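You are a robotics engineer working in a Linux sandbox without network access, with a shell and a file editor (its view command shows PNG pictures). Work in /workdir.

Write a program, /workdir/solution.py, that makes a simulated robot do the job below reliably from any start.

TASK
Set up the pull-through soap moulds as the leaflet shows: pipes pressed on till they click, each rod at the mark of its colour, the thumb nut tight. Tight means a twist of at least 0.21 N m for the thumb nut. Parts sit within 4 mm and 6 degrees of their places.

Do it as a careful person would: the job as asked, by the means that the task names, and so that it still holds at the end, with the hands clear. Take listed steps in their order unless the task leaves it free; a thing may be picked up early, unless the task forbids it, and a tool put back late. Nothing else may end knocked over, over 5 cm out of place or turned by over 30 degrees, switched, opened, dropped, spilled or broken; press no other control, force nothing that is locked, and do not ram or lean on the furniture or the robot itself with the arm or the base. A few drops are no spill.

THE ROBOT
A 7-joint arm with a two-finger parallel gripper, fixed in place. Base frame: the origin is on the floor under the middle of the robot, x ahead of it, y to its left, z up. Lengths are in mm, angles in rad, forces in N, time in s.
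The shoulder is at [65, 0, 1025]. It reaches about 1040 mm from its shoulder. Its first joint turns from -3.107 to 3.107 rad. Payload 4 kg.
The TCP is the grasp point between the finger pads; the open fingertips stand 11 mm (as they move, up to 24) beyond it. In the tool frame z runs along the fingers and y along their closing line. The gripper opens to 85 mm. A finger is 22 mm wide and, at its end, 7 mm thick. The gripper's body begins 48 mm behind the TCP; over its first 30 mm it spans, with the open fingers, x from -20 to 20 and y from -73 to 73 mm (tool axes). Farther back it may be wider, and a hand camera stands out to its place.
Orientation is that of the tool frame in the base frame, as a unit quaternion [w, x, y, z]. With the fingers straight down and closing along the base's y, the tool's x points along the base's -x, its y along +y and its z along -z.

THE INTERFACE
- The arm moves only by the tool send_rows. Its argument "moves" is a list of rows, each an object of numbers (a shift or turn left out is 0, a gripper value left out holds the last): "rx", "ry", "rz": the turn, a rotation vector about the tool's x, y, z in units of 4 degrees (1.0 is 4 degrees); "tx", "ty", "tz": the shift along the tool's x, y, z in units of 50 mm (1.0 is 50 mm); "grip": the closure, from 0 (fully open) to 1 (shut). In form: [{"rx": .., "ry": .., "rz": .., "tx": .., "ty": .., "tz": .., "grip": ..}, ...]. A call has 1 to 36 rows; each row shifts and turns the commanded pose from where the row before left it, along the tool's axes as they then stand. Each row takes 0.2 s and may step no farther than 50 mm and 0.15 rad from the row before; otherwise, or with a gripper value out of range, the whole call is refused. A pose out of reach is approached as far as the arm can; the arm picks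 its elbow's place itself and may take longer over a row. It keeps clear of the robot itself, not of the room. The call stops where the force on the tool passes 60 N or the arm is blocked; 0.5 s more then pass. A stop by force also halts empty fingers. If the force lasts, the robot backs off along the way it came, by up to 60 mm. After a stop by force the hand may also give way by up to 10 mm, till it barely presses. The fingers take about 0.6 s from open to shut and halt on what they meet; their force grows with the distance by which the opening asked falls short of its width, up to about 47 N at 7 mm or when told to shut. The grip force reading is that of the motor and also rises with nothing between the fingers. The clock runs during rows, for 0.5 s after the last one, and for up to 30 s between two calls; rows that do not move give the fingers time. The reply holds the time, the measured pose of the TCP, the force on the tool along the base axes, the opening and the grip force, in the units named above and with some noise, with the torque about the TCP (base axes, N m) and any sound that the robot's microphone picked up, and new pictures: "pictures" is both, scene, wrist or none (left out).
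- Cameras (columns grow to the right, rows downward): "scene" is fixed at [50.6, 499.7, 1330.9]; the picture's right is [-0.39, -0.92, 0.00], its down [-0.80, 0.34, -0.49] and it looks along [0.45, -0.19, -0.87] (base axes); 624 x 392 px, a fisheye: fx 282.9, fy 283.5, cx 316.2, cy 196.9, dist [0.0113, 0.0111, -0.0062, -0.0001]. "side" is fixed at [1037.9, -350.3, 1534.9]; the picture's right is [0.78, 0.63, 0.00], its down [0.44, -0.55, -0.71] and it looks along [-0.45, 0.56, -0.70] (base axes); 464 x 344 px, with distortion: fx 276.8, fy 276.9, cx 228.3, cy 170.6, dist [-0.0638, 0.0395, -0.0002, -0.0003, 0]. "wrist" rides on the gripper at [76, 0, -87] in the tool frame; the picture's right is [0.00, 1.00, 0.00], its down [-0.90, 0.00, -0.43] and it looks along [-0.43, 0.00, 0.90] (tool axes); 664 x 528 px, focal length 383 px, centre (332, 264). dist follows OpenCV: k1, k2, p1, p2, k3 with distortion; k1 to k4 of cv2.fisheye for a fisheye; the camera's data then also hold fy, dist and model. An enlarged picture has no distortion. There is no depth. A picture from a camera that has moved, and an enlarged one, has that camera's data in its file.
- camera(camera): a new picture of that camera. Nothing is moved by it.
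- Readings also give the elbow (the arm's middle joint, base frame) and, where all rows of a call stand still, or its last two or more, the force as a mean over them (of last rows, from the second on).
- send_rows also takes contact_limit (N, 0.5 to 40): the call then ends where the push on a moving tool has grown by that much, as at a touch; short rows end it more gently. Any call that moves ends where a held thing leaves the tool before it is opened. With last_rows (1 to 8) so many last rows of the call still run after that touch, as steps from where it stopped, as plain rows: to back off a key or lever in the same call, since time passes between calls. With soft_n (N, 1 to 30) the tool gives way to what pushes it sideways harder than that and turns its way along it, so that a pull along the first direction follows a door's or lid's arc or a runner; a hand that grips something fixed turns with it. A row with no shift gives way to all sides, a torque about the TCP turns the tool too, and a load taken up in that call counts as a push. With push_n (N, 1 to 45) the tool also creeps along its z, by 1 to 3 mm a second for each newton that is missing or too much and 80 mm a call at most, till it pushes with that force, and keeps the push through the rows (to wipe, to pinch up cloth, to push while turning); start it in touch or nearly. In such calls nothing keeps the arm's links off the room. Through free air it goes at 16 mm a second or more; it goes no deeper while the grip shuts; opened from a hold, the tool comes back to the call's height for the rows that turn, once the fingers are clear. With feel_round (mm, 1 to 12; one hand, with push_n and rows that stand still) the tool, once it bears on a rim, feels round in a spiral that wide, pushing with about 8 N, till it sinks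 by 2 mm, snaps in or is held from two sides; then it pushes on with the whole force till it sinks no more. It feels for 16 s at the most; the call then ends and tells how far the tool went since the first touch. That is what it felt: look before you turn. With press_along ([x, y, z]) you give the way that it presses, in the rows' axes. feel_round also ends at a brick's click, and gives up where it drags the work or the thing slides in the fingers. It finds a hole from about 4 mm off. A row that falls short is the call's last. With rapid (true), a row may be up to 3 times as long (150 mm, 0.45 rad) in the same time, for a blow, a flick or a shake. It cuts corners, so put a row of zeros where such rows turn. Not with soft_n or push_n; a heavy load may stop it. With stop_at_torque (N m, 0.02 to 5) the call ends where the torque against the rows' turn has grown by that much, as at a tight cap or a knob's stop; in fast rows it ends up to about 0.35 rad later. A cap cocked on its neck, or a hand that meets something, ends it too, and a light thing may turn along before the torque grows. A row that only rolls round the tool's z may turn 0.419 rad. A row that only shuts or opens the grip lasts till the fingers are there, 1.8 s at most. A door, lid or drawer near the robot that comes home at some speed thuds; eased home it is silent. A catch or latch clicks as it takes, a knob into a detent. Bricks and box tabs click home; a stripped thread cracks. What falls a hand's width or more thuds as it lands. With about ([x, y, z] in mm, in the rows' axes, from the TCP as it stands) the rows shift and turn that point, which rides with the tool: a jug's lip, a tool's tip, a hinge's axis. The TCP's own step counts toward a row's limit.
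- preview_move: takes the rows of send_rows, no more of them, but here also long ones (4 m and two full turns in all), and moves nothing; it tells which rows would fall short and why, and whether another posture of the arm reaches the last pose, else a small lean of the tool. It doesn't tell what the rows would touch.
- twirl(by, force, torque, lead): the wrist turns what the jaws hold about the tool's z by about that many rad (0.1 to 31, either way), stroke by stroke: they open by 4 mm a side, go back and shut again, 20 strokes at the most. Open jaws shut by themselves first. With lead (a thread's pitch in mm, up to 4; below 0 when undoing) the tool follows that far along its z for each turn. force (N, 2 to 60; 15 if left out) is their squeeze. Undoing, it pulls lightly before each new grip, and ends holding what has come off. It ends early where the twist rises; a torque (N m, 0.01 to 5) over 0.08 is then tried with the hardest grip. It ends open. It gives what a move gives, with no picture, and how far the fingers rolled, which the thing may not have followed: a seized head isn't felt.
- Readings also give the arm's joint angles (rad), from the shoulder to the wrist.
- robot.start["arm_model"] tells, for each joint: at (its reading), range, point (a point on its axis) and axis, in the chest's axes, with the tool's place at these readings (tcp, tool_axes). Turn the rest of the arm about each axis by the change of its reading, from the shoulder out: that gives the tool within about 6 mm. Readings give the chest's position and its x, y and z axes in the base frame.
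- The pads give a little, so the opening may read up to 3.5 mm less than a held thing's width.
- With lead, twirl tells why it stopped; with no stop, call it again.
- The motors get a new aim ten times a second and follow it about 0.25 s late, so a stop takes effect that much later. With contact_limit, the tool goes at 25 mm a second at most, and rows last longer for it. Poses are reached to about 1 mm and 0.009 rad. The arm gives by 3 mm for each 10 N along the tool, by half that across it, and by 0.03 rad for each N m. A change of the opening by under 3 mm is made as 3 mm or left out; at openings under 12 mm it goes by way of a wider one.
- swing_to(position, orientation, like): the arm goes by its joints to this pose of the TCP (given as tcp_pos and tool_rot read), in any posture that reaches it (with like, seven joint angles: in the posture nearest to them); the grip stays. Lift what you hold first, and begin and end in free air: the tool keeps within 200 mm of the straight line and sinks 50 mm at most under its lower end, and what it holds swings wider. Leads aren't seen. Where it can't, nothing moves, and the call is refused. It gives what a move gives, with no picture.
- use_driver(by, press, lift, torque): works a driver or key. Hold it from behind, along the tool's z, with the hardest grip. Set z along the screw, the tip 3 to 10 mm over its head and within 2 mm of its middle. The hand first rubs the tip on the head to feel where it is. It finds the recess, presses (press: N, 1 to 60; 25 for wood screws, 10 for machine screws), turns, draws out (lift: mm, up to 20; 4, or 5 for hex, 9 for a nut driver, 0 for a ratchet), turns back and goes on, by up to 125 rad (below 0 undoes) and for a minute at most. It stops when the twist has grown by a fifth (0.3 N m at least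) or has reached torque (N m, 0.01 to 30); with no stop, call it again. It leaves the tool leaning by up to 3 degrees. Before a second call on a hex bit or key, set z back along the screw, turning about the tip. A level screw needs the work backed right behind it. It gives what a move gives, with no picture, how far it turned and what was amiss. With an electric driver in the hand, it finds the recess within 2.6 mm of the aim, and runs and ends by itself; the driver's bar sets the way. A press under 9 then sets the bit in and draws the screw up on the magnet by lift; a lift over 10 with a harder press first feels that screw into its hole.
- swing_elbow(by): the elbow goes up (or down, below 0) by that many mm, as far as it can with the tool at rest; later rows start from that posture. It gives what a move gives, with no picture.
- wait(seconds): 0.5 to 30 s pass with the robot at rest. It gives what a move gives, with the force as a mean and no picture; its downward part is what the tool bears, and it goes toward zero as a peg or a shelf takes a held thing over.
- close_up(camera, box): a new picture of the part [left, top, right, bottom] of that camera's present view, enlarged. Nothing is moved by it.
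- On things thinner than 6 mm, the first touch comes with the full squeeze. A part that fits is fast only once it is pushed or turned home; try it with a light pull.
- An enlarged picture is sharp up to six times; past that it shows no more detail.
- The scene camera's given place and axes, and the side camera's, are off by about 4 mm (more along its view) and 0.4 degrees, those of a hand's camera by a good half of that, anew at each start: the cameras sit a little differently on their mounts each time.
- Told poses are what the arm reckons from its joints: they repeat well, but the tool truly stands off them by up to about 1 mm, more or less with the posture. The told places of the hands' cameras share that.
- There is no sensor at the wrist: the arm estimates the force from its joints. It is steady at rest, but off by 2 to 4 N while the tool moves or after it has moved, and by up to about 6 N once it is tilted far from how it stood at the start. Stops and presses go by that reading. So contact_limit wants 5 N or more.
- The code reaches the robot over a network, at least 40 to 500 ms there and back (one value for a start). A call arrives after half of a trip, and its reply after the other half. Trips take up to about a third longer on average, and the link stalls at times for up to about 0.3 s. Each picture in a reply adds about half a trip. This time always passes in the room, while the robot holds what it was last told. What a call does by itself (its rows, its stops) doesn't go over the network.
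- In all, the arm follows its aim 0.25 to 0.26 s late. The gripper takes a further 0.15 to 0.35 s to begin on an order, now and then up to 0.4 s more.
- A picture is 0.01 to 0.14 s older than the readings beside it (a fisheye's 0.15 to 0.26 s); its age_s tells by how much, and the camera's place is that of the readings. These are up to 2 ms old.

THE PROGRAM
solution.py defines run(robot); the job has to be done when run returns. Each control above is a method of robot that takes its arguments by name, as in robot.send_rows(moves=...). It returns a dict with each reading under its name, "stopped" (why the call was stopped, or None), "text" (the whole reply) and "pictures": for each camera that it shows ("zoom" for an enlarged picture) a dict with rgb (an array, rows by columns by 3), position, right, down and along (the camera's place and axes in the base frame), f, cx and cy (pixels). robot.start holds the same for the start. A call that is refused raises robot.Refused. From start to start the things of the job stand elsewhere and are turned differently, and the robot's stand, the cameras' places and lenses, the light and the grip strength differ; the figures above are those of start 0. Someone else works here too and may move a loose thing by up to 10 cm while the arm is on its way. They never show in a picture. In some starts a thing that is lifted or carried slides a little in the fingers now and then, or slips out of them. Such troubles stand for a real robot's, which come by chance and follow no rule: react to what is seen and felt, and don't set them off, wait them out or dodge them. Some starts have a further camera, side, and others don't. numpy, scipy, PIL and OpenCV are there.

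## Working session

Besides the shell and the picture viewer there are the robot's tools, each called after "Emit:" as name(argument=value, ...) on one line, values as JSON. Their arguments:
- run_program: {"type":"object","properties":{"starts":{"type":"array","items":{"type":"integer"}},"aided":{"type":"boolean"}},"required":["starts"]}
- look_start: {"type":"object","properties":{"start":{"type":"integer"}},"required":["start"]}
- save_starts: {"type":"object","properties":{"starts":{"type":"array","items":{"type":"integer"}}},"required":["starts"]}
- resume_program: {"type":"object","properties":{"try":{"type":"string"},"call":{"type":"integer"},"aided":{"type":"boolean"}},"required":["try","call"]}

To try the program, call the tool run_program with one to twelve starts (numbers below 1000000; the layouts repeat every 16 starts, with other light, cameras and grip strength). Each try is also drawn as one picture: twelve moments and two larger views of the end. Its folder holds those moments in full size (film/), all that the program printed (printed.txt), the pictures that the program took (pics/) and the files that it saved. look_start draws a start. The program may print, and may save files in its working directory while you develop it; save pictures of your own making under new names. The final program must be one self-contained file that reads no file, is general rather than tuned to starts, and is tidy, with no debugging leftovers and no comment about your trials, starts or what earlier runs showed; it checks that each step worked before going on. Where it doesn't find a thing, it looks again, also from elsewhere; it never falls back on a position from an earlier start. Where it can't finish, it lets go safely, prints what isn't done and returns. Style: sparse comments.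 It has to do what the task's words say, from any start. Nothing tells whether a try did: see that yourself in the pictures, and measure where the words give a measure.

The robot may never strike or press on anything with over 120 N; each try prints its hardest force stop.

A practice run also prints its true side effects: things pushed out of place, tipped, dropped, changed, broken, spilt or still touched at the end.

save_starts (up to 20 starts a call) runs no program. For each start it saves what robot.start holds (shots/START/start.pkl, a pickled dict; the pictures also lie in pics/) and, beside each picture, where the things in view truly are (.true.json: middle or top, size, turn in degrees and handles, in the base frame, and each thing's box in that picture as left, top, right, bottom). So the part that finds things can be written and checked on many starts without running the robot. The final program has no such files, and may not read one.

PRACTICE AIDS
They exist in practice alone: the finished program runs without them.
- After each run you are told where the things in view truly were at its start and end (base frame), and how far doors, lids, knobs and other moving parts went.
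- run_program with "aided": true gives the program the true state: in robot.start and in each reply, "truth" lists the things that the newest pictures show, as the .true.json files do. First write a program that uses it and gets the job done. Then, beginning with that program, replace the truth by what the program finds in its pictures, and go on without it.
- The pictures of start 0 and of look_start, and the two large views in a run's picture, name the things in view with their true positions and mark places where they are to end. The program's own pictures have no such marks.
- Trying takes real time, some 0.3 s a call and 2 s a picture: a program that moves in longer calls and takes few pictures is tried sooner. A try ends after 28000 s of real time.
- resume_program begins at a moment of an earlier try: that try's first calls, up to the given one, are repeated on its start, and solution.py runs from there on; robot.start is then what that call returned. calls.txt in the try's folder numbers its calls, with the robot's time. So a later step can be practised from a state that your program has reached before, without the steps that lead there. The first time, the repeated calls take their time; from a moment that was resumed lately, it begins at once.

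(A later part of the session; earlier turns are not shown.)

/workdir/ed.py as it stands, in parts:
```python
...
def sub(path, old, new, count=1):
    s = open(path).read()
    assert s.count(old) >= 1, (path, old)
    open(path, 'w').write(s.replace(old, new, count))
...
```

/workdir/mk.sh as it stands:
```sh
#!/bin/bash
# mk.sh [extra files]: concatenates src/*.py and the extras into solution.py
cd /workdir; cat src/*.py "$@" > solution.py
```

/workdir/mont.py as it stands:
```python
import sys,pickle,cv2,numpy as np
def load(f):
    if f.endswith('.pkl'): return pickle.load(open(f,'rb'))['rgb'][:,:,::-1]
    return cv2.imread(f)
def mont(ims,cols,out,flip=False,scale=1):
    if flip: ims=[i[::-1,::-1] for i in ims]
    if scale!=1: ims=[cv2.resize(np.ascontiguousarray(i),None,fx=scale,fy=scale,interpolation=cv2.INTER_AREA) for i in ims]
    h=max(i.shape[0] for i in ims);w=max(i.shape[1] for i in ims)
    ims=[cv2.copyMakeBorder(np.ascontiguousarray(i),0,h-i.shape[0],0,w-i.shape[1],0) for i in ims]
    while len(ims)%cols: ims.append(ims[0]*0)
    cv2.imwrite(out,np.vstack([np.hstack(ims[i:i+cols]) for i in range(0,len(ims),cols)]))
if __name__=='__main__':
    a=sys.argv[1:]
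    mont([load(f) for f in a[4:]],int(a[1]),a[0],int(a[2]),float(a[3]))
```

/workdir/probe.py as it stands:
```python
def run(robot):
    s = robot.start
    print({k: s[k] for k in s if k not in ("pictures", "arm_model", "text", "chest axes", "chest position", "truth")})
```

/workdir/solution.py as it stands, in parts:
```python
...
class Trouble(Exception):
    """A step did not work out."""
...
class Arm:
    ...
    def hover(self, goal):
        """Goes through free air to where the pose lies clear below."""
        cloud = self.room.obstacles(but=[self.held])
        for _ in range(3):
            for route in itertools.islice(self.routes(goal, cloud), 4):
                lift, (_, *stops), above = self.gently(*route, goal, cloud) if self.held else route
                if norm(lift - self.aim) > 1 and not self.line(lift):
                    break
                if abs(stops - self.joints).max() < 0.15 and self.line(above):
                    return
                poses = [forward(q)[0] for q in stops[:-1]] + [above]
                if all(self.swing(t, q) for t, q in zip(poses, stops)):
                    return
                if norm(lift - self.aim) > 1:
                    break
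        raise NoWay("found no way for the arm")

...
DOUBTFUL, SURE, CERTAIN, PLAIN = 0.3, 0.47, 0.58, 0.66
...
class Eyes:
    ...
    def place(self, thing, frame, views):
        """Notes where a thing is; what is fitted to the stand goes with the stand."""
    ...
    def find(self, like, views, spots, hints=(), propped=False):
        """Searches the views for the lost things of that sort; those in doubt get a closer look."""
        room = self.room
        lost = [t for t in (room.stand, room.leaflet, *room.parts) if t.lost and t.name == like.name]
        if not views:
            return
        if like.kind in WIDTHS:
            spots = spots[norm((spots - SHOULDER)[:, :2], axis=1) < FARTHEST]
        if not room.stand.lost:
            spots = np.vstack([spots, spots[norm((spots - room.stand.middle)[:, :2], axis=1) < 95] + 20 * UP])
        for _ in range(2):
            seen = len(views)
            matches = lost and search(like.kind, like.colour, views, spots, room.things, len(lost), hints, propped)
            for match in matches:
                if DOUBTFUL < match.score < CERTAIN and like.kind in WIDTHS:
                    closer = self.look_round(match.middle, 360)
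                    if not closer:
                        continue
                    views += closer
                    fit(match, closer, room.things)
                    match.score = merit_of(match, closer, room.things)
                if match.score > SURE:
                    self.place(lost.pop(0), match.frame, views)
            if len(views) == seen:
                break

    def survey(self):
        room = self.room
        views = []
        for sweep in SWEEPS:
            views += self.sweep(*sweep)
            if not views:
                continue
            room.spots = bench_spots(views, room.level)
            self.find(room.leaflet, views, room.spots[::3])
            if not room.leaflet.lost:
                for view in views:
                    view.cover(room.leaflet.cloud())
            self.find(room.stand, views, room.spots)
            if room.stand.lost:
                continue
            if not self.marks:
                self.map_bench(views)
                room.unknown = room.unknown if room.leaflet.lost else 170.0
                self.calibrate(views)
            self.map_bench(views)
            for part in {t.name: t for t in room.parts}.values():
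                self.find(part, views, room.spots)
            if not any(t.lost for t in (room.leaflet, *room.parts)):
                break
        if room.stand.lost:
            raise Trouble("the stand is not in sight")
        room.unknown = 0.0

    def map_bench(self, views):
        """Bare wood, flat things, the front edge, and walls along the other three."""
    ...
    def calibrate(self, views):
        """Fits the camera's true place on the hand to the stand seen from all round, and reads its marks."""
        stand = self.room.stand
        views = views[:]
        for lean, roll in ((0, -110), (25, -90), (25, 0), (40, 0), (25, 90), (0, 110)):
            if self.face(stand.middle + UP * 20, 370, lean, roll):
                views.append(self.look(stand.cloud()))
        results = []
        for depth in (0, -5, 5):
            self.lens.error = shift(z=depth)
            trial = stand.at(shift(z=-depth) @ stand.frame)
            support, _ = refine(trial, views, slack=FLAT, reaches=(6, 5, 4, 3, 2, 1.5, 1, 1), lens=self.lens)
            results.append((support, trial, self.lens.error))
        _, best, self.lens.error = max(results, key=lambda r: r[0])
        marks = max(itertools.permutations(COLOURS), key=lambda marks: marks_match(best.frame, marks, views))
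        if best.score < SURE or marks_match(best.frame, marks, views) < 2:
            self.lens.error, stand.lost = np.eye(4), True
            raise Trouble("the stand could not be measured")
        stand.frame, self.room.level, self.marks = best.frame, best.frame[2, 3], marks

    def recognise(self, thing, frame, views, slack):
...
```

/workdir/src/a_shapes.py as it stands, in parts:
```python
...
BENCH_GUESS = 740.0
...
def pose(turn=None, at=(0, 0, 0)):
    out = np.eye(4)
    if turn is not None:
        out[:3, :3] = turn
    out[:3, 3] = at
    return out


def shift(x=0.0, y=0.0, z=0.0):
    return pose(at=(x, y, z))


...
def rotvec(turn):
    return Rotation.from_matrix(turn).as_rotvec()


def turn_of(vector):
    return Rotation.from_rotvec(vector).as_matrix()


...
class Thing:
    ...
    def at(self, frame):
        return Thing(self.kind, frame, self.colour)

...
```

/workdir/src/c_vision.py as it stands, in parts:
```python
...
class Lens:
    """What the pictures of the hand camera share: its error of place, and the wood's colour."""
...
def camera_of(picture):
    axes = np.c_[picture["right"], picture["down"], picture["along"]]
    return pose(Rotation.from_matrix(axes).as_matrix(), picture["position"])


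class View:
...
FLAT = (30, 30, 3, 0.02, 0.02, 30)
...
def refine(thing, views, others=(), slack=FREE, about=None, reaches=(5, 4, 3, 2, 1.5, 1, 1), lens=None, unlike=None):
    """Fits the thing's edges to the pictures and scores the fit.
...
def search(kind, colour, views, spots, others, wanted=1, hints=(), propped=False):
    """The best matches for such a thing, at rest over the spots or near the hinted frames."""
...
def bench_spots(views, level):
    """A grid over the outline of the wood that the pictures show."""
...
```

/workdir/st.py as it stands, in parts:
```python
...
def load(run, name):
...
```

```bash
cd /workdir; cat runs/052_start167/pics/023_zoom.json; echo; cat runs/052_start167/pics/000_wrist.json; echo; sed -n 80,140p dev.py; cat lab.py | head -40; nproc
```

```text
{"position": [489.7, -153.3, 1123.0], "right": [-0.9361, 0.3517, 0.0003], "down": [0.3181, 0.8463, 0.4273], "along": [0.1501, 0.4, -0.9041], "f": 768.2, "cx": 331.0, "cy": 293.1, "age_s": 0.034}
{"position": [334.7, -207.8, 1166.1], "right": [-0.0003, 1.0, -0.0009], "down": [0.9023, 0.0007, 0.431], "along": [0.431, -0.0007, -0.9023], "f": 382.9, "cx": 332.0, "cy": 264.0, "age_s": 0.053}
        if k in ('start', 'Refused'): return f
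        def g(**a):
            s.n += 1
            try: r = f(**a)
            except s._r.Refused as e: log('REFUSED', k, str(e)[:150]); raise
            if r.get('truth'): TRUTH[0] = r['truth']
            return r
        return g
def save_state(job, name):
    e, r, a = job.eyes, job.room, job.arm; al = [r.stand, r.leaflet, *r.parts]
    pickle.dump(dict(room={k: v for k, v in vars(r).items() if k not in ('stand', 'leaflet', 'parts')}, things=[vars(t) for t in al], lens=vars(e.lens), marks=e.marks, aim=a.aim, joints=a.joints, opening=a.opening, held=al.index(a.held) if a.held else None, in_hand=a.in_hand), open(f'state_{name}.pkl', 'wb'))
def load_state(job, d):
    r, a = job.room, job.arm; vars(r).update(d['room']); al = [Thing(**t) for t in d['things']]; r.stand, r.leaflet, *r.parts = al
    if 'front' not in d['room']:
        spots = r.spots[(r.spots[:, :2] % 8 == 0).all(1)]
        corners = cv2.boxPoints(cv2.minAreaRect(spots[:, :2].astype(np.float32)))
        middles = (corners + np.roll(corners, 1, 0)) / 2
        inward = unit(corners.mean(0) - middles)
        edges = np.c_[inward, (inward * middles).sum(1)]
        front = np.argmin(edges @ (*SHOULDER[:2], -1))
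        r.front, r.walls = edges[front], np.delete(edges, front, 0)
    vars(job.eyes.lens).update(d['lens']); job.eyes.marks = d['marks']; a.aim = d['aim']; a.in_hand = d['in_hand']; a.held = None if d['held'] is None else al[d['held']]
_adv = Job.advance
def adv(self, slot):
    n = self.arm.robot.n; save_state(self, n); log('==', slot, 'call', n, 'real %.0f cpu %.0f' % (time.time() - T0, time.process_time())); return _adv(self, slot)
Job.advance = adv
_run = run
def run(robot):
    if robot.start['t'] > 1:
        num, name = open('/workdir/resume.txt').read().split()
        d = pickle.load(open(glob.glob(f'/workdir/runs/{num}*')[0] + f'/state_{name}.pkl', 'rb'))
        Job.begin = lambda self: load_state(self, d)
    said = []
    globals()['print'] = lambda *a: (said.append(' '.join(map(str, a))), log('PRINT', *a))
    try: _run(Proxy(robot))
    except Exception as e:
        log(traceback.format_exc()); said.append('CRASH ' + repr(e))
    builtins.print(' | '.join(s.replace('the ', '').replace(' is not where it was', ' moved?').replace(' has slipped out of fingers', ' slipped') for s in said)[-600:])
import pickle,sys,time,glob
for f in sorted(glob.glob('/workdir/src/*.py')): exec(compile(open(f).read(),f,'exec'))
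from mont import mont
np.set_printoptions(precision=1,suppress=True,linewidth=170)
def load(s):
    D=pickle.load(open(f'/workdir/data/{s}.pkl','rb'));lens=Lens();V={}
    for v in D['views']: V.setdefault(v['tag'],[]).append(View(v,v['tool'],v['w'],lens));V[v['tag']][-1].pt=v['pt']
    return D,V,lens
PAL=np.array([(60,130,190),(255,255,255),(200,120,40),(50,50,50),(0,0,230),(180,105,255),(0,200,0),(20,50,100),(100,120,160),(160,0,120),(0,255,255)],np.uint8)
def draw(v,things,others=None,crop=None):
    im=v.rgb[:,:,::-1].astype(np.uint8).copy()
    for t in things:
        for u in v.project(v.visible(t,things if others is None else others)[0])[0]: cv2.circle(im,tuple(int(a*16) for a in u),15,(255,0,0) if t.kind!='pipe' else (0,0,255),-1,cv2.LINE_AA,4)
    return im
2
```

```bash
cd /workdir; cat > cal_off.py <<'EOF'
"""Replays the survey's calibration on the pictures of a run."""
import sys, glob, json, os
from st import *
from PIL import Image
def pics(run):
    fs = sorted(glob.glob(f'/workdir/runs/{run}/pics/*.json'))
    fs = [f for f in fs if ('wrist' in f or 'zoom' in f) and not os.path.basename(f).startswith('000')]
    out = []
    for f in fs:
        kind = 'zoom' if 'zoom' in f else 'wrist'
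        if out and out[-1][0] == 'zoom' and kind == 'wrist': break
        c = json.load(open(f)); c['rgb'] = np.array(Image.open(f[:-4] + 'png').convert('RGB')); out.append((kind, c))
    return out
def views_of(run):
    P = pics(run)
    c0 = json.load(open(f'/workdir/runs/{run}/pics/000_wrist.json'))
    mount = pose(np.c_[(0, 1, 0), (-0.9023, 0, -0.431), (-0.431, 0, 0.9023)], (76, 0, -87))
    lens = Lens()
    V = [(k, View(c, camera_of(c) @ inv(mount), 85, lens)) for k, c in P[1:]]
    return lens, [v for k, v in V if k == 'wrist'], [v for k, v in V if k == 'zoom']
def first_guess(lens, wide):
    spots = bench_spots(wide, BENCH_GUESS)
    return search('stand', '', wide, spots, [], 1)[0]
if __name__ == '__main__':
    for run in sys.argv[1:]:
        lens, wide, close = views_of(run)
        stand = first_guess(lens, wide)
        print(run, len(wide), len(close), 'guess', stand.frame[:3, 3], stand.score)
        for depth in (0, -5, 5, -10, 10):
            lens.error = shift(z=depth)
            trial = stand.at(shift(z=-depth) @ stand.frame)
            support, count = refine(trial, wide + close, slack=FLAT, reaches=(6, 5, 4, 3, 2, 1.5, 1, 1), lens=lens)
            print('  ', depth, 'support %.0f/%d' % (support, count), trial.frame[:3, 3], 'lens', lens.error[:3, 3], np.degrees(rotvec(lens.error[:3, :3])))
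EOF
time python3 cal_off.py 052_start167 052_start163 052_start166; grep -n BENCH_GUESS src/a_shapes.py
```

```text
052_start167 7 6 guess [545.18  -4.42 738.73] 0.4952769616834842
   0 support 1946/3530 [545.88  -2.54 741.98] lens [-1.1   3.54 -5.63] [ 0.46 -0.15  0.32]
   -5 support 2098/3601 [546.87  -1.6  743.24] lens [-1.73  1.87 -6.97] [ 0.38 -0.19  0.2 ]
   5 support 1793/3500 [545.55  -2.78 739.01] lens [-0.86  4.16 -2.26] [ 0.49 -0.14  0.35]
   -10 support 2308/3649 [547.41  -0.97 743.58] lens [-1.87  0.   -7.58] [ 0.22 -0.26  0.1 ]
   10 support 1722/3535 [545.49  -3.12 733.73] lens [-0.71  4.26  3.27] [ 0.5  -0.12  0.39]
052_start163 7 6 guess [408.75 456.17 741.22] 0.7796158083517889
   0 support 3086/3798 [407.44 456.18 742.34] lens [-0.73 -0.28 -1.53] [-0.13 -0.03 -0.01]
   -5 support 3086/3798 [407.43 456.18 742.38] lens [-0.75 -0.26 -1.56] [-0.13 -0.03 -0.01]
   5 support 3082/3799 [407.44 456.18 742.31] lens [-0.72 -0.3  -1.5 ] [-0.13 -0.03 -0.  ]
   -10 support 3079/3798 [407.42 456.17 742.41] lens [-0.8  -0.25 -1.63] [-0.13 -0.02 -0.01]
   10 support 3022/3799 [407.43 456.2  742.07] lens [-0.71 -0.44 -1.4 ] [-0.16 -0.03 -0.01]
052_start166 7 6 guess [394.68 471.9  742.19] 0.6906923059209014
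   0 support 2945/3745 [393.9  471.75 741.37] lens [-0.33 -0.39 -0.23] [-0.11 -0.08  0.08]
   -5 support 2947/3744 [393.9  471.75 741.4 ] lens [-0.36 -0.37 -0.23] [-0.11 -0.07  0.08]
   5 support 2945/3745 [393.91 471.76 741.35] lens [-0.34 -0.42 -0.21] [-0.12 -0.08  0.08]
   -10 support 2949/3743 [393.9  471.75 741.43] lens [-0.43 -0.36 -0.24] [-0.11 -0.06  0.08]
   10 support 2941/3746 [393.91 471.76 741.3 ] lens [-0.32 -0.46 -0.19] [-0.12 -0.08  0.08]
20:BENCH_GUESS = 740.0
real	0m26.854s
user	0m26.323s
sys	0m0.420s
```

```bash
cd /workdir; cat > cal2.py <<'EOF'
from cal_off import *
run = sys.argv[1]
lens, wide, close = views_of(run)
stand = first_guess(lens, wide)
for depth in (0, -5, 5):
    lens.error = shift(z=depth)
    trial = stand.at(shift(z=-depth) @ stand.frame)
    for k in range(6):
        support, count = refine(trial, wide + close, slack=FLAT, reaches=(6, 5, 4, 3, 2, 1.5, 1, 1), lens=lens)
        print('  ', depth, k, 'support %.0f/%d' % (support, count), trial.frame[:3, 3], 'lens', lens.error[:3, 3], np.degrees(rotvec(lens.error[:3, :3])))
EOF
time python3 cal2.py 052_start167; grep -h calibrated runs/*/log.txt | awk '{$1="";print}' | cut -c1-90 | sort -u | head -70
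```

```text
   0 0 support 1946/3530 [545.88  -2.54 741.98] lens [-1.1   3.54 -5.63] [ 0.46 -0.15  0.32]
   0 1 support 3026/3635 [548.55  -0.41 741.57] lens [-3.08  0.98 -5.18] [ 0.47 -0.17  0.07]
   0 2 support 3028/3634 [548.56  -0.41 741.56] lens [-3.1   0.99 -5.15] [ 0.47 -0.17  0.07]
   0 3 support 3025/3632 [548.56  -0.41 741.56] lens [-3.09  0.99 -5.15] [ 0.47 -0.17  0.07]
   0 4 support 3028/3633 [548.56  -0.4  741.56] lens [-3.1   1.   -5.14] [ 0.47 -0.17  0.07]
   0 5 support 3025/3631 [548.56  -0.4  741.56] lens [-3.09  1.   -5.14] [ 0.47 -0.17  0.07]
   -5 0 support 2098/3601 [546.87  -1.6  743.24] lens [-1.73  1.87 -6.97] [ 0.38 -0.19  0.2 ]
   -5 1 support 3027/3635 [548.54  -0.41 741.59] lens [-3.08  0.93 -5.17] [ 0.46 -0.17  0.07]
   -5 2 support 3028/3635 [548.55  -0.4  741.57] lens [-3.09  0.96 -5.16] [ 0.46 -0.17  0.07]
   -5 3 support 3029/3635 [548.55  -0.4  741.57] lens [-3.09  0.97 -5.15] [ 0.47 -0.17  0.07]
   -5 4 support 3028/3634 [548.56  -0.4  741.57] lens [-3.09  0.98 -5.15] [ 0.47 -0.17  0.07]
   -5 5 support 3028/3632 [548.56  -0.4  741.56] lens [-3.09  0.99 -5.15] [ 0.47 -0.17  0.07]
   5 0 support 1793/3500 [545.55  -2.78 739.01] lens [-0.86  4.16 -2.26] [ 0.49 -0.14  0.35]
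   5 1 support 2939/3633 [548.52  -0.42 741.4 ] lens [-3.1   0.97 -5.19] [ 0.46 -0.16  0.07]
   5 2 support 3028/3635 [548.56  -0.4  741.57] lens [-3.1   0.98 -5.15] [ 0.47 -0.17  0.07]
   5 3 support 3028/3633 [548.56  -0.4  741.56] lens [-3.09  0.99 -5.15] [ 0.47 -0.17  0.07]
   5 4 support 3027/3633 [548.56  -0.4  741.56] lens [-3.1   1.   -5.14] [ 0.47 -0.17  0.07]
   5 5 support 3027/3632 [548.56  -0.4  741.56] lens [-3.09  1.   -5.15] [ 0.47 -0.17  0.07]
 calibrated [ 0.2 -0.1 -0.3] [0.41, -0.02, -0.12] level 740.98 ('pink', 'green', 'brown')
 calibrated [ 0.2 0.7 -3.4] [0.19, 0.02, -0.03] level 740.90 ('green', 'brown', 'pink')
 calibrated [ 0.3 -1.4 -1.9] [0.33, -0.05, 0.05] level 741.59 ('pink', 'green', 'brown')
 calibrated [ 0.5 0.9 -3.5] [0.12, 0.14, 0.12] level 741.99 ('brown', 'pink', 'green')
 calibrated [ 0.5 0.9 -3.5] [0.13, 0.14, 0.11] level 741.96 ('brown', 'pink', 'green')
 calibrated [ 0.5 1.7 -3.8] [0.21, 0.13, -0.11] level 741.15 ('green', 'brown', 'pink')
 calibrated [ 0.7 0.4 -0.3] [0.13, -0.09, 0.21] level 741.39 ('brown', 'pink', 'green')
 calibrated [ 0.8 -0.3 -4. ] [0.04, -0.13, 0.16] level 741.65 ('green', 'brown', 'pink')
 calibrated [ 0.9 -1.4 -0.6] [0.03, 0.04, 0.05] level 740.90 ('pink', 'green', 'brown')
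 calibrated [ 0.9 0.8 -1.1] [0.32, 0.08, -0.09] level 739.57 ('pink', 'green', 'brown')
 calibrated [ 1. -0.1 -3.8] [0.01, -0.0, 0.1] level 740.93 ('pink', 'green', 'brown')
 calibrated [ 1. 0.7 -0.5] [0.09, 0.16, -0.16] level 740.72 ('green', 'brown', 'pink')
 calibrated [ 1.1 -0.1 -0.7] [0.11, -0.24, -0.15] level 741.29 ('green', 'brown', 'pink')
 calibrated [ 1.1 -0.1 2.1] [0.08, 0.07, 0.28] level 741.56 ('pink', 'green', 'brown')
 calibrated [ 1.1 -1.2 -2.1] [0.21, 0.0, 0.08] level 741.86 ('pink', 'green', 'brown')
 calibrated [ 1.1 -1.5 -4. ] [0.01, -0.12, -0.19] level 741.67 ('pink', 'green', 'brown')
 calibrated [ 1.1 -2.7 2.6] [0.12, 0.15, 0.13] level 741.22 ('green', 'brown', 'pink')
 calibrated [ 1.2 -1.5 -3.8] [0.01, -0.13, -0.18] level 741.57 ('pink', 'green', 'brown')
 calibrated [ 1.2 -1.5 -3.8] [0.01, -0.14, -0.18] level 741.51 ('pink', 'green', 'brown')
 calibrated [ 1.2 0.6 -5. ] [0.02, 0.29, -0.23] level 741.53 ('pink', 'green', 'brown')
 calibrated [ 1.2 1.5 -2.1] [0.09, -0.05, -0.0] level 740.61 ('green', 'brown', 'pink')
 calibrated [ 1.2 1.7 -2.2] [0.11, -0.04, -0.0] level 740.78 ('green', 'brown', 'pink')
 calibrated [ 1.2 3.3 -4.7] [0.28, 0.07, 0.12] level 741.62 ('green', 'brown', 'pink')
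 calibrated [ 1.4 -0.2 1.7] [-0.06, -0.0, 0.08] level 741.36 ('brown', 'pink', 'green')
 calibrated [ 1.4 -0.3 1.9] [-0.06, 0.01, 0.06] level 741.14 ('brown', 'pink', 'green')
 calibrated [ 1.4 -0.4 -8.2] [-0.13, 0.1, 0.29] level 741.18 ('brown', 'pink', 'green')
 calibrated [ 1.4 0.7 -6.4] [0.3, -0.06, 0.2] level 741.63 ('green', 'brown', 'pink')
 calibrated [ 1.4 2.8 -1.4] [-0.05, -0.09, 0.15] level 741.29 ('pink', 'green', 'brown')
 calibrated [ 1.4 2.9 -1.4] [-0.03, -0.09, 0.16] level 741.25 ('pink', 'green', 'brown')
 calibrated [ 1.6 -0.6 -1.6] [0.08, 0.13, -0.16] level 741.43 ('pink', 'green', 'brown')
 calibrated [ 1.7 -0.6 -1.7] [0.08, 0.13, -0.16] level 741.44 ('pink', 'green', 'brown')
 calibrated [ 1.7 -1.3 -1.5] [-0.05, -0.05, 0.02] level 741.27 ('brown', 'pink', 'green')
 calibrated [ 2. 0.7 -5. ] [-0.03, -0.06, -0.05] level 741.33 ('brown', 'pink', 'green')
 calibrated [ 2. 0.9 -5.2] [-0.0, -0.05, -0.07] level 741.39 ('brown', 'pink', 'green')
 calibrated [ 2.6 1.3 -5.3] [0.19, -0.05, -0.12] level 741.21 ('green', 'brown', 'pink')
 calibrated [ 2.7 1.3 -5.2] [0.19, -0.08, -0.17] level 741.14 ('green', 'brown', 'pink')
 calibrated [-0.1 -0.3 4.9] [0.15, 0.01, 0.12] level 740.76 ('green', 'brown', 'pink')
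 calibrated [-0.1 0.6 -2.7] [0.17, 0.37, -0.0] level 741.16 ('green', 'brown', 'pink')
 calibrated [-0.2 -1.6 -0.9] [-0.02, 0.03, 0.23] level 741.11 ('green', 'brown', 'pink')
 calibrated [-0.2 0.9 -3.4] [0.04, -0.08, 0.06] level 741.87 ('green', 'brown', 'pink')
 calibrated [-0.2 2.1 2.9] [0.28, 0.0, -0.17] level 740.52 ('pink', 'green', 'brown')
 calibrated [-0.3 -0.6 -7.6] [0.16, 0.11, -0.14] level 741.98 ('brown', 'pink', 'green')
 calibrated [-0.3 -1.7 -1.1] [-0.05, 0.04, 0.25] level 741.21 ('green', 'brown', 'pink')
 calibrated [-0.3 -1.7 -1.2] [-0.04, 0.04, 0.24] level 741.31 ('green', 'brown', 'pink')
 calibrated [-0.4 -1.8 -1.1] [-0.06, 0.06, 0.21] level 741.24 ('green', 'brown', 'pink')
 calibrated [-0.4 -1.9 -5.9] [0.04, -0.11, -0.14] level 741.40 ('green', 'brown', 'pink')
 calibrated [-0.5 -0.8 -4. ] [-0.15, 0.02, 0.03] level 741.88 ('pink', 'green', 'brown')
 calibrated [-0.5 -0.9 -4. ] [-0.16, 0.02, 0.03] level 741.90 ('pink', 'green', 'brown')
 calibrated [-0.5 -1.8 -5.6] [0.08, -0.09, -0.14] level 741.07 ('green', 'brown', 'pink')
 calibrated [-0.5 0.2 -5.1] [-0.14, 0.07, -0.07] level 741.99 ('pink', 'green', 'brown')
 calibrated [-0.7 0.6 -0.6] [0.26, -0.01, -0.14] level 741.16 ('green', 'brown', 'pink')
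 calibrated [-0.7 1.7 0.8] [-0.1, 0.18, 0.02] level 741.45 ('pink', 'green', 'brown')
 calibrated [-0.7 2.3 -3.6] [-0.06, 0.06, -0.26] level 740.98 ('brown', 'pink', 'green')
 calibrated [-0.8 2. -3.4] [0.22, -0.11, -0.01] level 741.09 ('pink', 'green', 'brown')
 calibrated [-1. -0. -2.6] [-0.09, 0.05, -0.14] level 741.13 ('green', 'brown', 'pink')
 calibrated [-1. 0.1 -2.7] [-0.08, 0.04, -0.14] level 741.23 ('green', 'brown', 'pink')
 calibrated [-1.1 0.2 -2.7] [-0.07, 0.06, -0.14] level 741.20 ('green', 'brown', 'pink')
 calibrated [-1.1 0.2 -2.8] [-0.07, 0.06, -0.14] level 741.30 ('green', 'brown', 'pink')
 calibrated [-1.2 0. -2.4] [-0.07, 0.07, -0.17] level 740.87 ('green', 'brown', 'pink')
 calibrated [-1.2 0.1 -2.4] [-0.05, 0.07, -0.18] level 740.81 ('green', 'brown', 'pink')
 calibrated [-1.2 0.1 -2.5] [-0.06, 0.07, -0.16] level 740.87 ('green', 'brown', 'pink')
 calibrated [-1.2 0.7 -0.3] [-0.2, 0.02, -0.25] level 741.80 ('pink', 'green', 'brown')
 calibrated [-1.2 0.7 -0.3] [-0.21, 0.04, -0.23] level 741.94 ('pink', 'green', 'brown')
 calibrated [-1.4 0.1 4.7] [0.04, -0.01, -0.11] level 740.75 ('pink', 'green', 'brown')
 calibrated [-1.6 -3.7 -5.8] [0.1, 0.04, -0.16] level 741.63 ('pink', 'green', 'brown')
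 calibrated [-1.6 -3.8 -5.8] [0.08, 0.03, -0.16] level 741.60 ('pink', 'green', 'brown')
 calibrated [-1.7 0.3 -2.8] [0.1, 0.13, -0.11] level 741.00 ('green', 'brown', 'pink')
 calibrated [-1.9 -2.2 -0.1] [0.15, -0.06, -0.01] level 741.46 ('pink', 'green', 'brown')
 calibrated [-2.2 -0.8 -0. ] [-0.21, 0.34, 0.12] level 742.08 ('green', 'brown', 'pink')
 calibrated [-2.3 0.5 1.8] [0.17, -0.09, 0.14] level 741.85 ('pink', 'green', 'brown')
real	0m13.457s
user	0m13.315s
sys	0m0.140s
```

```bash
cd /workdir; cat > cal3.py <<'EOF'
from cal_off import *
for run in sys.argv[1:]:
    try:
        lens, wide, close = views_of(run)
        if len(close) < 2: continue
        stand = first_guess(lens, wide)
    except Exception as e:
        print(run, 'skip', repr(e)[:50]); continue
    S = []; Z = []
    for depth in (0, -5, 5):
        lens.error = shift(z=depth)
        trial = stand.at(shift(z=-depth) @ stand.frame)
        row = []; z = []
        for k in range(3):
            support, count = refine(trial, wide + close, slack=FLAT, reaches=(6, 5, 4, 3, 2, 1.5, 1, 1), lens=lens)
            row.append(trial.score); z.append(np.r_[trial.frame[:3, 3], lens.error[:3, 3]])
        S.append(row); Z.append(z)
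    S = np.array(S); Z = np.array(Z)
    a, b = S[:, 0].argmax(), S[:, 2].argmax()
    print(run, len(wide), len(close), 'g%.2f' % stand.score, 'one %.2f three %.2f worst %.2f' % (S[a, 0], S[b, 2], S[:, 2].min()), 'shift %.1f' % abs(Z[a, 0] - Z[b, 2]).max(), 'level %.1f' % Z[b, 2, 2], 'lens', Z[b, 2, 3:].round(1), flush=True)
EOF
R=$(ls runs | grep -E '^(052|036|037)_' ); A=$(echo $R | tr ' ' '\n' | awk 'NR%2==0'); B=$(echo $R | tr ' ' '\n' | awk 'NR%2==1'); (python3 cal3.py $A > /tmp/ca.txt &  python3 cal3.py $B > /tmp/cb.txt; wait); sort /tmp/ca.txt /tmp/cb.txt
```

```text
036_start139 7 6 g0.57 one 0.80 three 0.80 worst 0.80 shift 0.1 level 742.0 lens [-2.  -1.1 -3.3]
036_start140 7 6 g0.63 one 0.81 three 0.81 worst 0.81 shift 0.1 level 742.2 lens [-0.2  1.3 -5.5]
036_start141 7 6 g0.60 one 0.81 three 0.81 worst 0.81 shift 0.1 level 741.6 lens [ 0.9  3.3 -7.2]
036_start142 7 6 g0.75 one 0.84 three 0.84 worst 0.84 shift 0.1 level 741.4 lens [-0.6 -0.4  2.4]
036_start143 7 6 g0.76 one 0.85 three 0.85 worst 0.85 shift 0.1 level 741.7 lens [ 0.5  2.1 -7.5]
036_start144 7 6 g0.74 one 0.79 three 0.79 worst 0.79 shift 0.1 level 741.7 lens [-0.6  1.5 -0.1]
036_start145 7 6 g0.62 one 0.80 three 0.81 worst 0.80 shift 0.1 level 741.2 lens [-2.5 -0.6  0.1]
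036_start146 7 6 g0.74 one 0.81 three 0.81 worst 0.81 shift 0.1 level 741.7 lens [-0.2  0.  -3.2]
036_start147 7 6 g0.72 one 0.78 three 0.78 worst 0.78 shift 0.1 level 741.5 lens [-2.4  0.6 -4.2]
036_start148 7 6 g0.80 one 0.86 three 0.87 worst 0.87 shift 0.2 level 741.1 lens [-2.1  0.9 -1.5]
036_start149 7 6 g0.65 one 0.81 three 0.81 worst 0.81 shift 0.1 level 740.6 lens [ 0.4 -0.4  2.8]
036_start150 7 6 g0.72 one 0.79 three 0.79 worst 0.79 shift 0.2 level 741.6 lens [-1.4 -0.7 -1.3]
037_start151 7 6 g0.66 one 0.81 three 0.81 worst 0.81 shift 0.1 level 741.2 lens [ 0.5 -1.2 -2.2]
037_start152 7 6 g0.72 one 0.84 three 0.84 worst 0.84 shift 0.1 level 741.2 lens [0.7 0.2 1.9]
037_start153 7 6 g0.61 one 0.80 three 0.81 worst 0.81 shift 0.0 level 741.2 lens [ 1.1 -0.3 -8.8]
037_start154 7 6 g0.73 one 0.84 three 0.84 worst 0.84 shift 0.1 level 741.1 lens [-1.4  1.4 -1.6]
037_start155 7 6 g0.67 one 0.80 three 0.80 worst 0.80 shift 0.1 level 742.1 lens [ 1.4  0.  -0.6]
037_start156 7 6 g0.68 one 0.81 three 0.81 worst 0.81 shift 0.1 level 740.8 lens [-1.4 -1.5 -7.4]
037_start157 7 6 g0.76 one 0.83 three 0.83 worst 0.83 shift 0.1 level 741.0 lens [-0.9  2.1 -7. ]
037_start158 7 6 g0.60 one 0.84 three 0.84 worst 0.84 shift 0.1 level 741.0 lens [ 0.1  0.1 -5.1]
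037_start159 7 6 g0.72 one 0.84 three 0.84 worst 0.84 shift 0.1 level 741.1 lens [-1.   0.9  1. ]
037_start160 7 6 g0.56 one 0.81 three 0.82 worst 0.82 shift 0.2 level 741.4 lens [ 1.4 -0.7 -1.5]
037_start161 7 6 g0.72 one 0.83 three 0.83 worst 0.83 shift 0.0 level 741.5 lens [ 1.8  1.7 -0.4]
037_start162 7 6 g0.69 one 0.83 three 0.83 worst 0.83 shift 0.0 level 741.2 lens [-0.5  0.8 -1.7]
052_start163 7 6 g0.78 one 0.81 three 0.81 worst 0.81 shift 0.2 level 742.3 lens [-0.7 -0.1 -1.5]
052_start164 7 6 g0.84 one 0.83 three 0.84 worst 0.84 shift 0.1 level 743.2 lens [-0.8  0.6 -1.6]
052_start165 7 6 g0.62 one 0.82 three 0.82 worst 0.82 shift 0.0 level 741.7 lens [-0.5 -1.3 -1.8]
052_start166 7 6 g0.69 one 0.78 three 0.78 worst 0.78 shift 0.1 level 741.4 lens [-0.3 -0.5 -0.3]
052_start167 7 6 g0.50 one 0.58 three 0.83 worst 0.83 shift 1.8 level 741.6 lens [-3.1  1.  -5.2]
052_start168 7 6 g0.59 one 0.81 three 0.81 worst 0.81 shift 0.1 level 740.9 lens [-0.8  0.4 -3.1]
052_start169 7 6 g0.71 one 0.80 three 0.81 worst 0.81 shift 0.1 level 741.2 lens [ 0.4 -2.1 -0.7]
052_start170 7 6 g0.80 one 0.82 three 0.82 worst 0.82 shift 0.1 level 742.0 lens [-0.5  1.7  0.5]
052_start171 7 6 g0.70 one 0.80 three 0.80 worst 0.80 shift 0.1 level 741.8 lens [-0.6  1.9  2. ]
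052_start172 7 6 g0.62 one 0.80 three 0.80 worst 0.80 shift 0.1 level 741.4 lens [-0.6 -0.6 -7.6]
052_start173 7 6 g0.76 one 0.81 three 0.82 worst 0.82 shift 0.1 level 741.9 lens [-0.3  2.3 -1.8]
052_start176 7 6 g0.78 one 0.80 three 0.80 worst 0.80 shift 0.2 level 740.8 lens [-0.8  0.3 -4.7]
```

```bash
cd /workdir; cp probe.py solution.py
```

```text
(no output)
```

Emit:
resume_program(try="052_start167", call=76)

```text
start 167: the program ran to its end; ended at 200 s after 0 calls; force stops 1, the hardest at 60 N; side effects: column bung1 is still touched; picture: runs/058_start167/film.png
truly, at the start (base frame, mm): column stand middle [548.0, 0.0, 832.0], turned -149.0 degrees; pipe bung middle [350.0, 122.0, 755.0], turned -21.0 degrees; pipe bung middle [568.0, 471.0, 755.0], turned -108.0 degrees; pipe bung middle [430.0, 472.0, 755.0], turned -33.0 degrees; pink pull rod middle [574.0, -352.0, 822.0], turned 27.0 degrees; green pull rod middle [575.0, -235.0, 822.0], turned -82.0 degrees; brown pull rod middle [587.0, -539.0, 755.0], turned -137.0 degrees; three-armed yoke middle [443.0, -314.0, 764.0], turned -82.0 degrees; clear pipe middle [452.0, 214.0, 776.0], turned -156.0 degrees; clear pipe middle [496.0, 325.0, 808.0], turned -90.0 degrees; clear pipe middle [627.0, 371.0, 776.0], turned -105.0 degrees; thumb nut middle [383.0, -444.0, 758.0], turned -3.0 degrees; pull rod board middle [486.0, -323.0, 749.0], turned -82.0 degrees
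truly, at the end (base frame, mm): column stand middle [548.0, 0.0, 832.0], turned -149.0 degrees; pipe bung middle [350.0, 122.0, 755.0], turned -21.0 degrees; pipe bung middle [576.0, 50.0, 773.0], turned -130.0 degrees; pipe bung middle [430.0, 472.0, 755.0], turned -33.0 degrees; pink pull rod middle [574.0, -352.0, 822.0], turned 27.0 degrees; green pull rod middle [575.0, -235.0, 822.0], turned -82.0 degrees; brown pull rod middle [587.0, -539.0, 755.0], turned -137.0 degrees; three-armed yoke middle [443.0, -314.0, 764.0], turned -82.0 degrees; clear pipe middle [452.0, 214.0, 776.0], turned -156.0 degrees; clear pipe middle [496.0, 325.0, 808.0], turned -90.0 degrees; clear pipe middle [627.0, 371.0, 776.0], turned -105.0 degrees; thumb nut middle [383.0, -444.0, 758.0], turned -3.0 degrees; pipe board middle [496.0, 275.0, 744.0], turned -90.0 degrees; pull-through mould leaflet middle [863.0, -20.0, 873.0], turned -105.0 degrees; pull rod board middle [486.0, -323.0, 749.0], turned -82.0 degrees
{'stopped': 'stopped in row 2: the force on the tool passed its limit at 60 N (the readings are from after the stop); the commanded pose is now the measured one', 't': 199.9, 'tcp_pos': [576.9, 49.7, 796.9], 'tool_rot': [-0.003, 0.981, 0.195, 0.008], 'wrist_force': [0.4, -0.1, 4.8], 'mean force': [0.19, -0.24, 7.29], 'wrist_torque': [0.18, 0.1, -0.01], 'grip_width': 48.8, 'grasp_force': 52.8, 'joint angles': [0.086, 0.766, -0.007, 1.587, -0.002, 0.773, 0.304], 'elbow': [351.0, 19.8, 1327.9], "joints allow a turn about the tool's z of": [4.189, -3.491], 'the tool went since the first touch': [1.0, 0.1, 1.4], 'stops so far': '1, the hardest at 60 N', 'stopped in row 2': 'the force on the tool passed its limit at 60 N (the readings are from after the stop); the commanded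 pose is now the measured one'}
```

Emit:
resume_program(try="052_start167", call=82)

```text
start 167: the program ran to its end; ended at 242 s after 0 calls; force stops 1, the hardest at 60 N; side effects: column bung1 is still touched; picture: runs/059_start167/film.png
truly, at the start (base frame, mm): column stand middle [548.0, 0.0, 832.0], turned -149.0 degrees; pipe bung middle [350.0, 122.0, 755.0], turned -21.0 degrees; pipe bung middle [568.0, 471.0, 755.0], turned -108.0 degrees; pipe bung middle [430.0, 472.0, 755.0], turned -33.0 degrees; pink pull rod middle [574.0, -352.0, 822.0], turned 27.0 degrees; green pull rod middle [575.0, -235.0, 822.0], turned -82.0 degrees; brown pull rod middle [587.0, -539.0, 755.0], turned -137.0 degrees; three-armed yoke middle [443.0, -314.0, 764.0], turned -82.0 degrees; clear pipe middle [452.0, 214.0, 776.0], turned -156.0 degrees; clear pipe middle [496.0, 325.0, 808.0], turned -90.0 degrees; clear pipe middle [627.0, 371.0, 776.0], turned -105.0 degrees; thumb nut middle [383.0, -444.0, 758.0], turned -3.0 degrees; pull rod board middle [486.0, -323.0, 749.0], turned -82.0 degrees
truly, at the end (base frame, mm): column stand middle [548.0, 0.0, 832.0], turned -149.0 degrees; pipe bung middle [350.0, 122.0, 755.0], turned -21.0 degrees; pipe bung middle [576.0, 50.0, 795.0], turned -133.0 degrees; pipe bung middle [430.0, 472.0, 755.0], turned -33.0 degrees; pink pull rod middle [574.0, -352.0, 822.0], turned 27.0 degrees; green pull rod middle [575.0, -235.0, 822.0], turned -82.0 degrees; brown pull rod middle [587.0, -539.0, 755.0], turned -137.0 degrees; three-armed yoke middle [443.0, -314.0, 764.0], turned -82.0 degrees; clear pipe middle [452.0, 214.0, 776.0], turned -156.0 degrees; clear pipe middle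 [496.0, 325.0, 808.0], turned -90.0 degrees; clear pipe middle [627.0, 371.0, 776.0], turned -105.0 degrees; thumb nut middle [383.0, -444.0, 758.0], turned -3.0 degrees; pipe board middle [496.0, 275.0, 744.0], turned -90.0 degrees; pull-through mould leaflet middle [863.0, -20.0, 873.0], turned -105.0 degrees; pull rod board middle [486.0, -323.0, 749.0], turned -82.0 degrees
{'stopped': None, 't': 241.3, 'tcp_pos': [576.3, 49.6, 818.7], 'tool_rot': [-0.008, 0.986, 0.168, 0.017], 'wrist_force': [0.7, -1.5, -1.7], 'wrist_torque': [0.23, 0.05, -0.01], 'grip_width': 48.8, 'grasp_force': 54.4, 'joint angles': [0.073, 0.719, -0.012, 1.595, -0.014, 0.792, 0.264], 'elbow': [337.0, 15.0, 1341.0], "joints allow a turn about the tool's z of": [4.189, -3.665], 'stops so far': '1, the hardest at 60 N'}
```

```bash
cd /workdir; cp sol_052.py solution.py
```

```text
(no output)
```

```bash
cd /workdir; cat > cal4.py <<'EOF'
"""Adds a large camera error to saved surveys and replays finding the leaflet and the stand, and the calibration."""
from cal_off import *
rng = np.random.default_rng(int(sys.argv[1]))
def calib(stand, views, lens, passes=3):
    results = []
    for depth in (0, -5, 5):
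        lens.error = shift(z=depth)
        trial = stand.at(shift(z=-depth) @ stand.frame)
        for _ in range(passes):
            support, _ = refine(trial, views, slack=FLAT, reaches=(6, 5, 4, 3, 2, 1.5, 1, 1), lens=lens)
        results.append((support, trial, lens.error))
    return max(results, key=lambda r: r[0])
for run in sys.argv[2:]:
    lens, wide, close = views_of(run)
    _, ref, err = calib(first_guess(lens, wide), wide + close, lens)
    true = [v.told @ err for v in wide + close]
    for k in range(2):
        e = rng.normal(size=6); e *= 4.6 / norm(e)
        e = e * (1.5, 1.5, 3, .17, .17, .17) + (0, 0, -2.5, 0.1, 0, 0)
        extra = pose(turn_of(np.radians(e[3:])), e[:3])
        for v, t in zip(wide + close, true): v.told = t @ inv(extra)
        lens.error = np.eye(4)
        spots = bench_spots(wide, BENCH_GUESS)
        leaf = search('leaflet', '', wide, spots[::3], [], 1)
        S = search('stand', '', wide, spots, [], 1)
        if not S: print(run, 'NO STAND'); continue
        stand = S[0]
        _, best, _e = calib(stand, wide + close, lens)
        print(run, e.round(1), 'leaf %.2f' % (leaf[0].score if leaf else 0), 'guess %.2f off %.1f' % (stand.score, norm((stand.frame - ref.frame)[:3, 3])), 'cal %.2f off %.1f' % (best.score, norm((best.frame - ref.frame)[:3, 3])), flush=True)
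EOF
R=$(ls runs | grep -E '^(052)_' ); A=$(echo $R | tr ' ' '\n' | awk 'NR%2==0'); B=$(echo $R | tr ' ' '\n' | awk 'NR%2==1'); (python3 cal4.py 1 $A > /tmp/ca.txt &  python3 cal4.py 2 $B > /tmp/cb.txt; wait); sort /tmp/ca.txt /tmp/cb.txt
```

```text
052_start163 [ 0.4 -1.1 -4.2 -0.5  0.4  0.3] leaf 0.64 guess 0.67 off 7.9 cal 0.81 off 0.0
052_start163 [-1.5  3.6  0.2 -0.2  0.5 -0.2] leaf 0.61 guess 0.55 off 7.6 cal 0.81 off 0.0
052_start164 [ 1.3  3.  -0.1 -0.4  0.4  0.2] leaf 0.61 guess 0.64 off 9.1 cal 0.84 off 0.0
052_start164 [-3.5  3.7  2.2  0.3  0.   0.4] leaf 0.60 guess 0.52 off 4.2 cal 0.84 off 0.0
052_start165 [ 0.6 -4.5  6.1  0.2  0.2  0.2] leaf 0.91 guess 0.58 off 10.7 cal 0.82 off 0.0
052_start165 [-1.8 -4.3  2.4  0.   0.3 -0.4] leaf 0.65 guess 0.52 off 8.1 cal 0.82 off 0.0
052_start166 [-2.9 -1.  -2.4 -0.   0.5  0.4] leaf 0.70 guess 0.61 off 3.0 cal 0.78 off 0.0
052_start166 [-4.6 -1.  -8.5  0.5  0.  -0.2] leaf 0.82 guess 0.52 off 7.9 cal 0.78 off 0.0
052_start167 [-1.9  1.5  5.1 -0.2 -0.4 -0.3] leaf 0.56 guess 0.64 off 6.1 cal 0.83 off 0.0
052_start167 [3.6 0.6 6.8 0.5 0.1 0.1] leaf 0.71 guess 0.54 off 11.1 cal 0.83 off 0.0
052_start168 [ 4.4 -2.3 -4.1  0.6  0.2  0.2] leaf 0.54 guess 0.45 off 8.1 cal 0.81 off 0.0
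052_start168 [-5.6 -3.9 -3.2  0.   0.   0.1] leaf 0.56 guess 0.47 off 6.5 cal 0.81 off 0.0
052_start169 [-0.5  2.5 -9.1 -0.   0.1  0.6] leaf 0.62 guess 0.48 off 10.5 cal 0.80 off 0.0
052_start169 [-2.4 -3.4 -6.   0.4 -0.1  0.5] leaf 0.56 guess 0.47 off 6.6 cal 0.80 off 0.1
052_start170 [-0.5 -6.  -3.8  0.2  0.  -0.4] leaf 0.74 guess 0.53 off 7.8 cal 0.82 off 0.0
052_start170 [-1.6 -5.1 -1.5  0.1 -0.4 -0.2] leaf 0.65 guess 0.53 off 7.5 cal 0.82 off 0.0
052_start171 [ 0.2  2.5  9.6  0.2 -0.1 -0.2] leaf 0.87 guess 0.70 off 10.5 cal 0.80 off 0.0
052_start171 [-4.2  2.5  2.2 -0.3  0.   0.3] leaf 0.53 guess 0.45 off 6.0 cal 0.80 off 0.0
052_start172 [ 2.5  3.7  0.2 -0.3  0.3 -0.2] leaf 0.71 guess 0.47 off 6.9 cal 0.80 off 0.1
052_start172 [ 2.9 -3.5  3.5  0.1 -0.5 -0.1] leaf 0.74 guess 0.56 off 4.9 cal 0.80 off 0.0
052_start173 [ 3.1 -0.9 -4.2  0.   0.4 -0.6] leaf 0.57 guess 0.55 off 12.1 cal 0.81 off 0.1
052_start173 [-3.  -4.9  2.3  0.1  0.3 -0. ] leaf 0.75 guess 0.63 off 6.7 cal 0.82 off 0.0
052_start176 [  0.2   1.2 -11.   -0.4   0.1  -0.2] leaf 0.72 guess 0.63 off 13.9 cal 0.80 off 0.0
052_start176 [  0.7   2.3 -12.7   0.2   0.4  -0.1] leaf 0.64 guess 0.50 off 15.2 cal 0.80 off 0.0
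```

```bash
cd /workdir; cat ed.py; python3 - <<'EOF'
from ed import *
sub(D, '''                if match.score > SURE:
                    self.place(lost.pop(0), match.frame, views)''', '''                if match.score > (DOUBTFUL if like.kind == "stand" and not self.marks else SURE):
                    self.place(lost.pop(0), match.frame, views)''')
sub(D, '''            if room.stand.lost:
                continue
            if not self.marks:
                self.map_bench(views)
                room.unknown = room.unknown if room.leaflet.lost else 170.0
                self.calibrate(views)
            self.map_bench(views)
''', '''            if not (room.stand.lost or self.marks):
                self.map_bench(views)
                room.unknown = room.unknown if room.leaflet.lost else 170.0
                self.calibrate(views)
            if room.stand.lost:
                continue
            self.map_bench(views)
''')
sub(D, '''            support, _ = refine(trial, views, slack=FLAT, reaches=(6, 5, 4, 3, 2, 1.5, 1, 1), lens=self.lens)
''', '''            for _ in range(3):
                support = refine(trial, views, slack=FLAT, reaches=(6, 5, 4, 3, 2, 1.5, 1, 1), lens=self.lens)[0]
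''')
sub(D, '''            self.lens.error, stand.lost = np.eye(4), True
            raise Trouble("the stand could not be measured")
        stand.frame, self.room.level, self.marks = best.frame, best.frame[2, 3], marks
''', '''            self.lens.error, stand.lost = np.eye(4), True
        else:
            stand.frame, self.room.level, self.marks = best.frame, best.frame[2, 3], marks
''')
EOF
sh mk.sh; diff solution.py sol_052.py; awk 'length>120' solution.py | wc -l; python3 -m pyflakes solution.py 2>&1 | head
```

```text
A, B, C, D, E, F = ['/workdir/src/' + n for n in ('a_shapes.py', 'b_arm.py', 'c_vision.py', 'd_eyes.py', 'e_plan.py', 'f_job.py')]
def sub(path, old, new, count=1):
    s = open(path).read()
    assert s.count(old) >= 1, (path, old)
    open(path, 'w').write(s.replace(old, new, count))
def between(path, start, end, new):
    s = open(path).read()
    a = s.index(start); b = s.index(end, a) if end else len(s)
    open(path, 'w').write(s[:a] + new + s[b:])
1143c1143
<                 if match.score > (DOUBTFUL if like.kind == "stand" and not self.marks else SURE):
---
>                 if match.score > SURE:
1161c1161,1163
<             if not (room.stand.lost or self.marks):
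---
>             if room.stand.lost:
>                 continue
>             if not self.marks:
1165,1166d1166
<             if room.stand.lost:
<                 continue
1203,1204c1203
<             for _ in range(3):
<                 support = refine(trial, views, slack=FLAT, reaches=(6, 5, 4, 3, 2, 1.5, 1, 1), lens=self.lens)[0]
---
>             support, _ = refine(trial, views, slack=FLAT, reaches=(6, 5, 4, 3, 2, 1.5, 1, 1), lens=self.lens)
1210,1211c1209,1210
<         else:
<             stand.frame, self.room.level, self.marks = best.frame, best.frame[2, 3], marks
---
>             raise Trouble("the stand could not be measured")
>         stand.frame, self.room.level, self.marks = best.frame, best.frame[2, 3], marks
0
python3.13: No module named pyflakes
```

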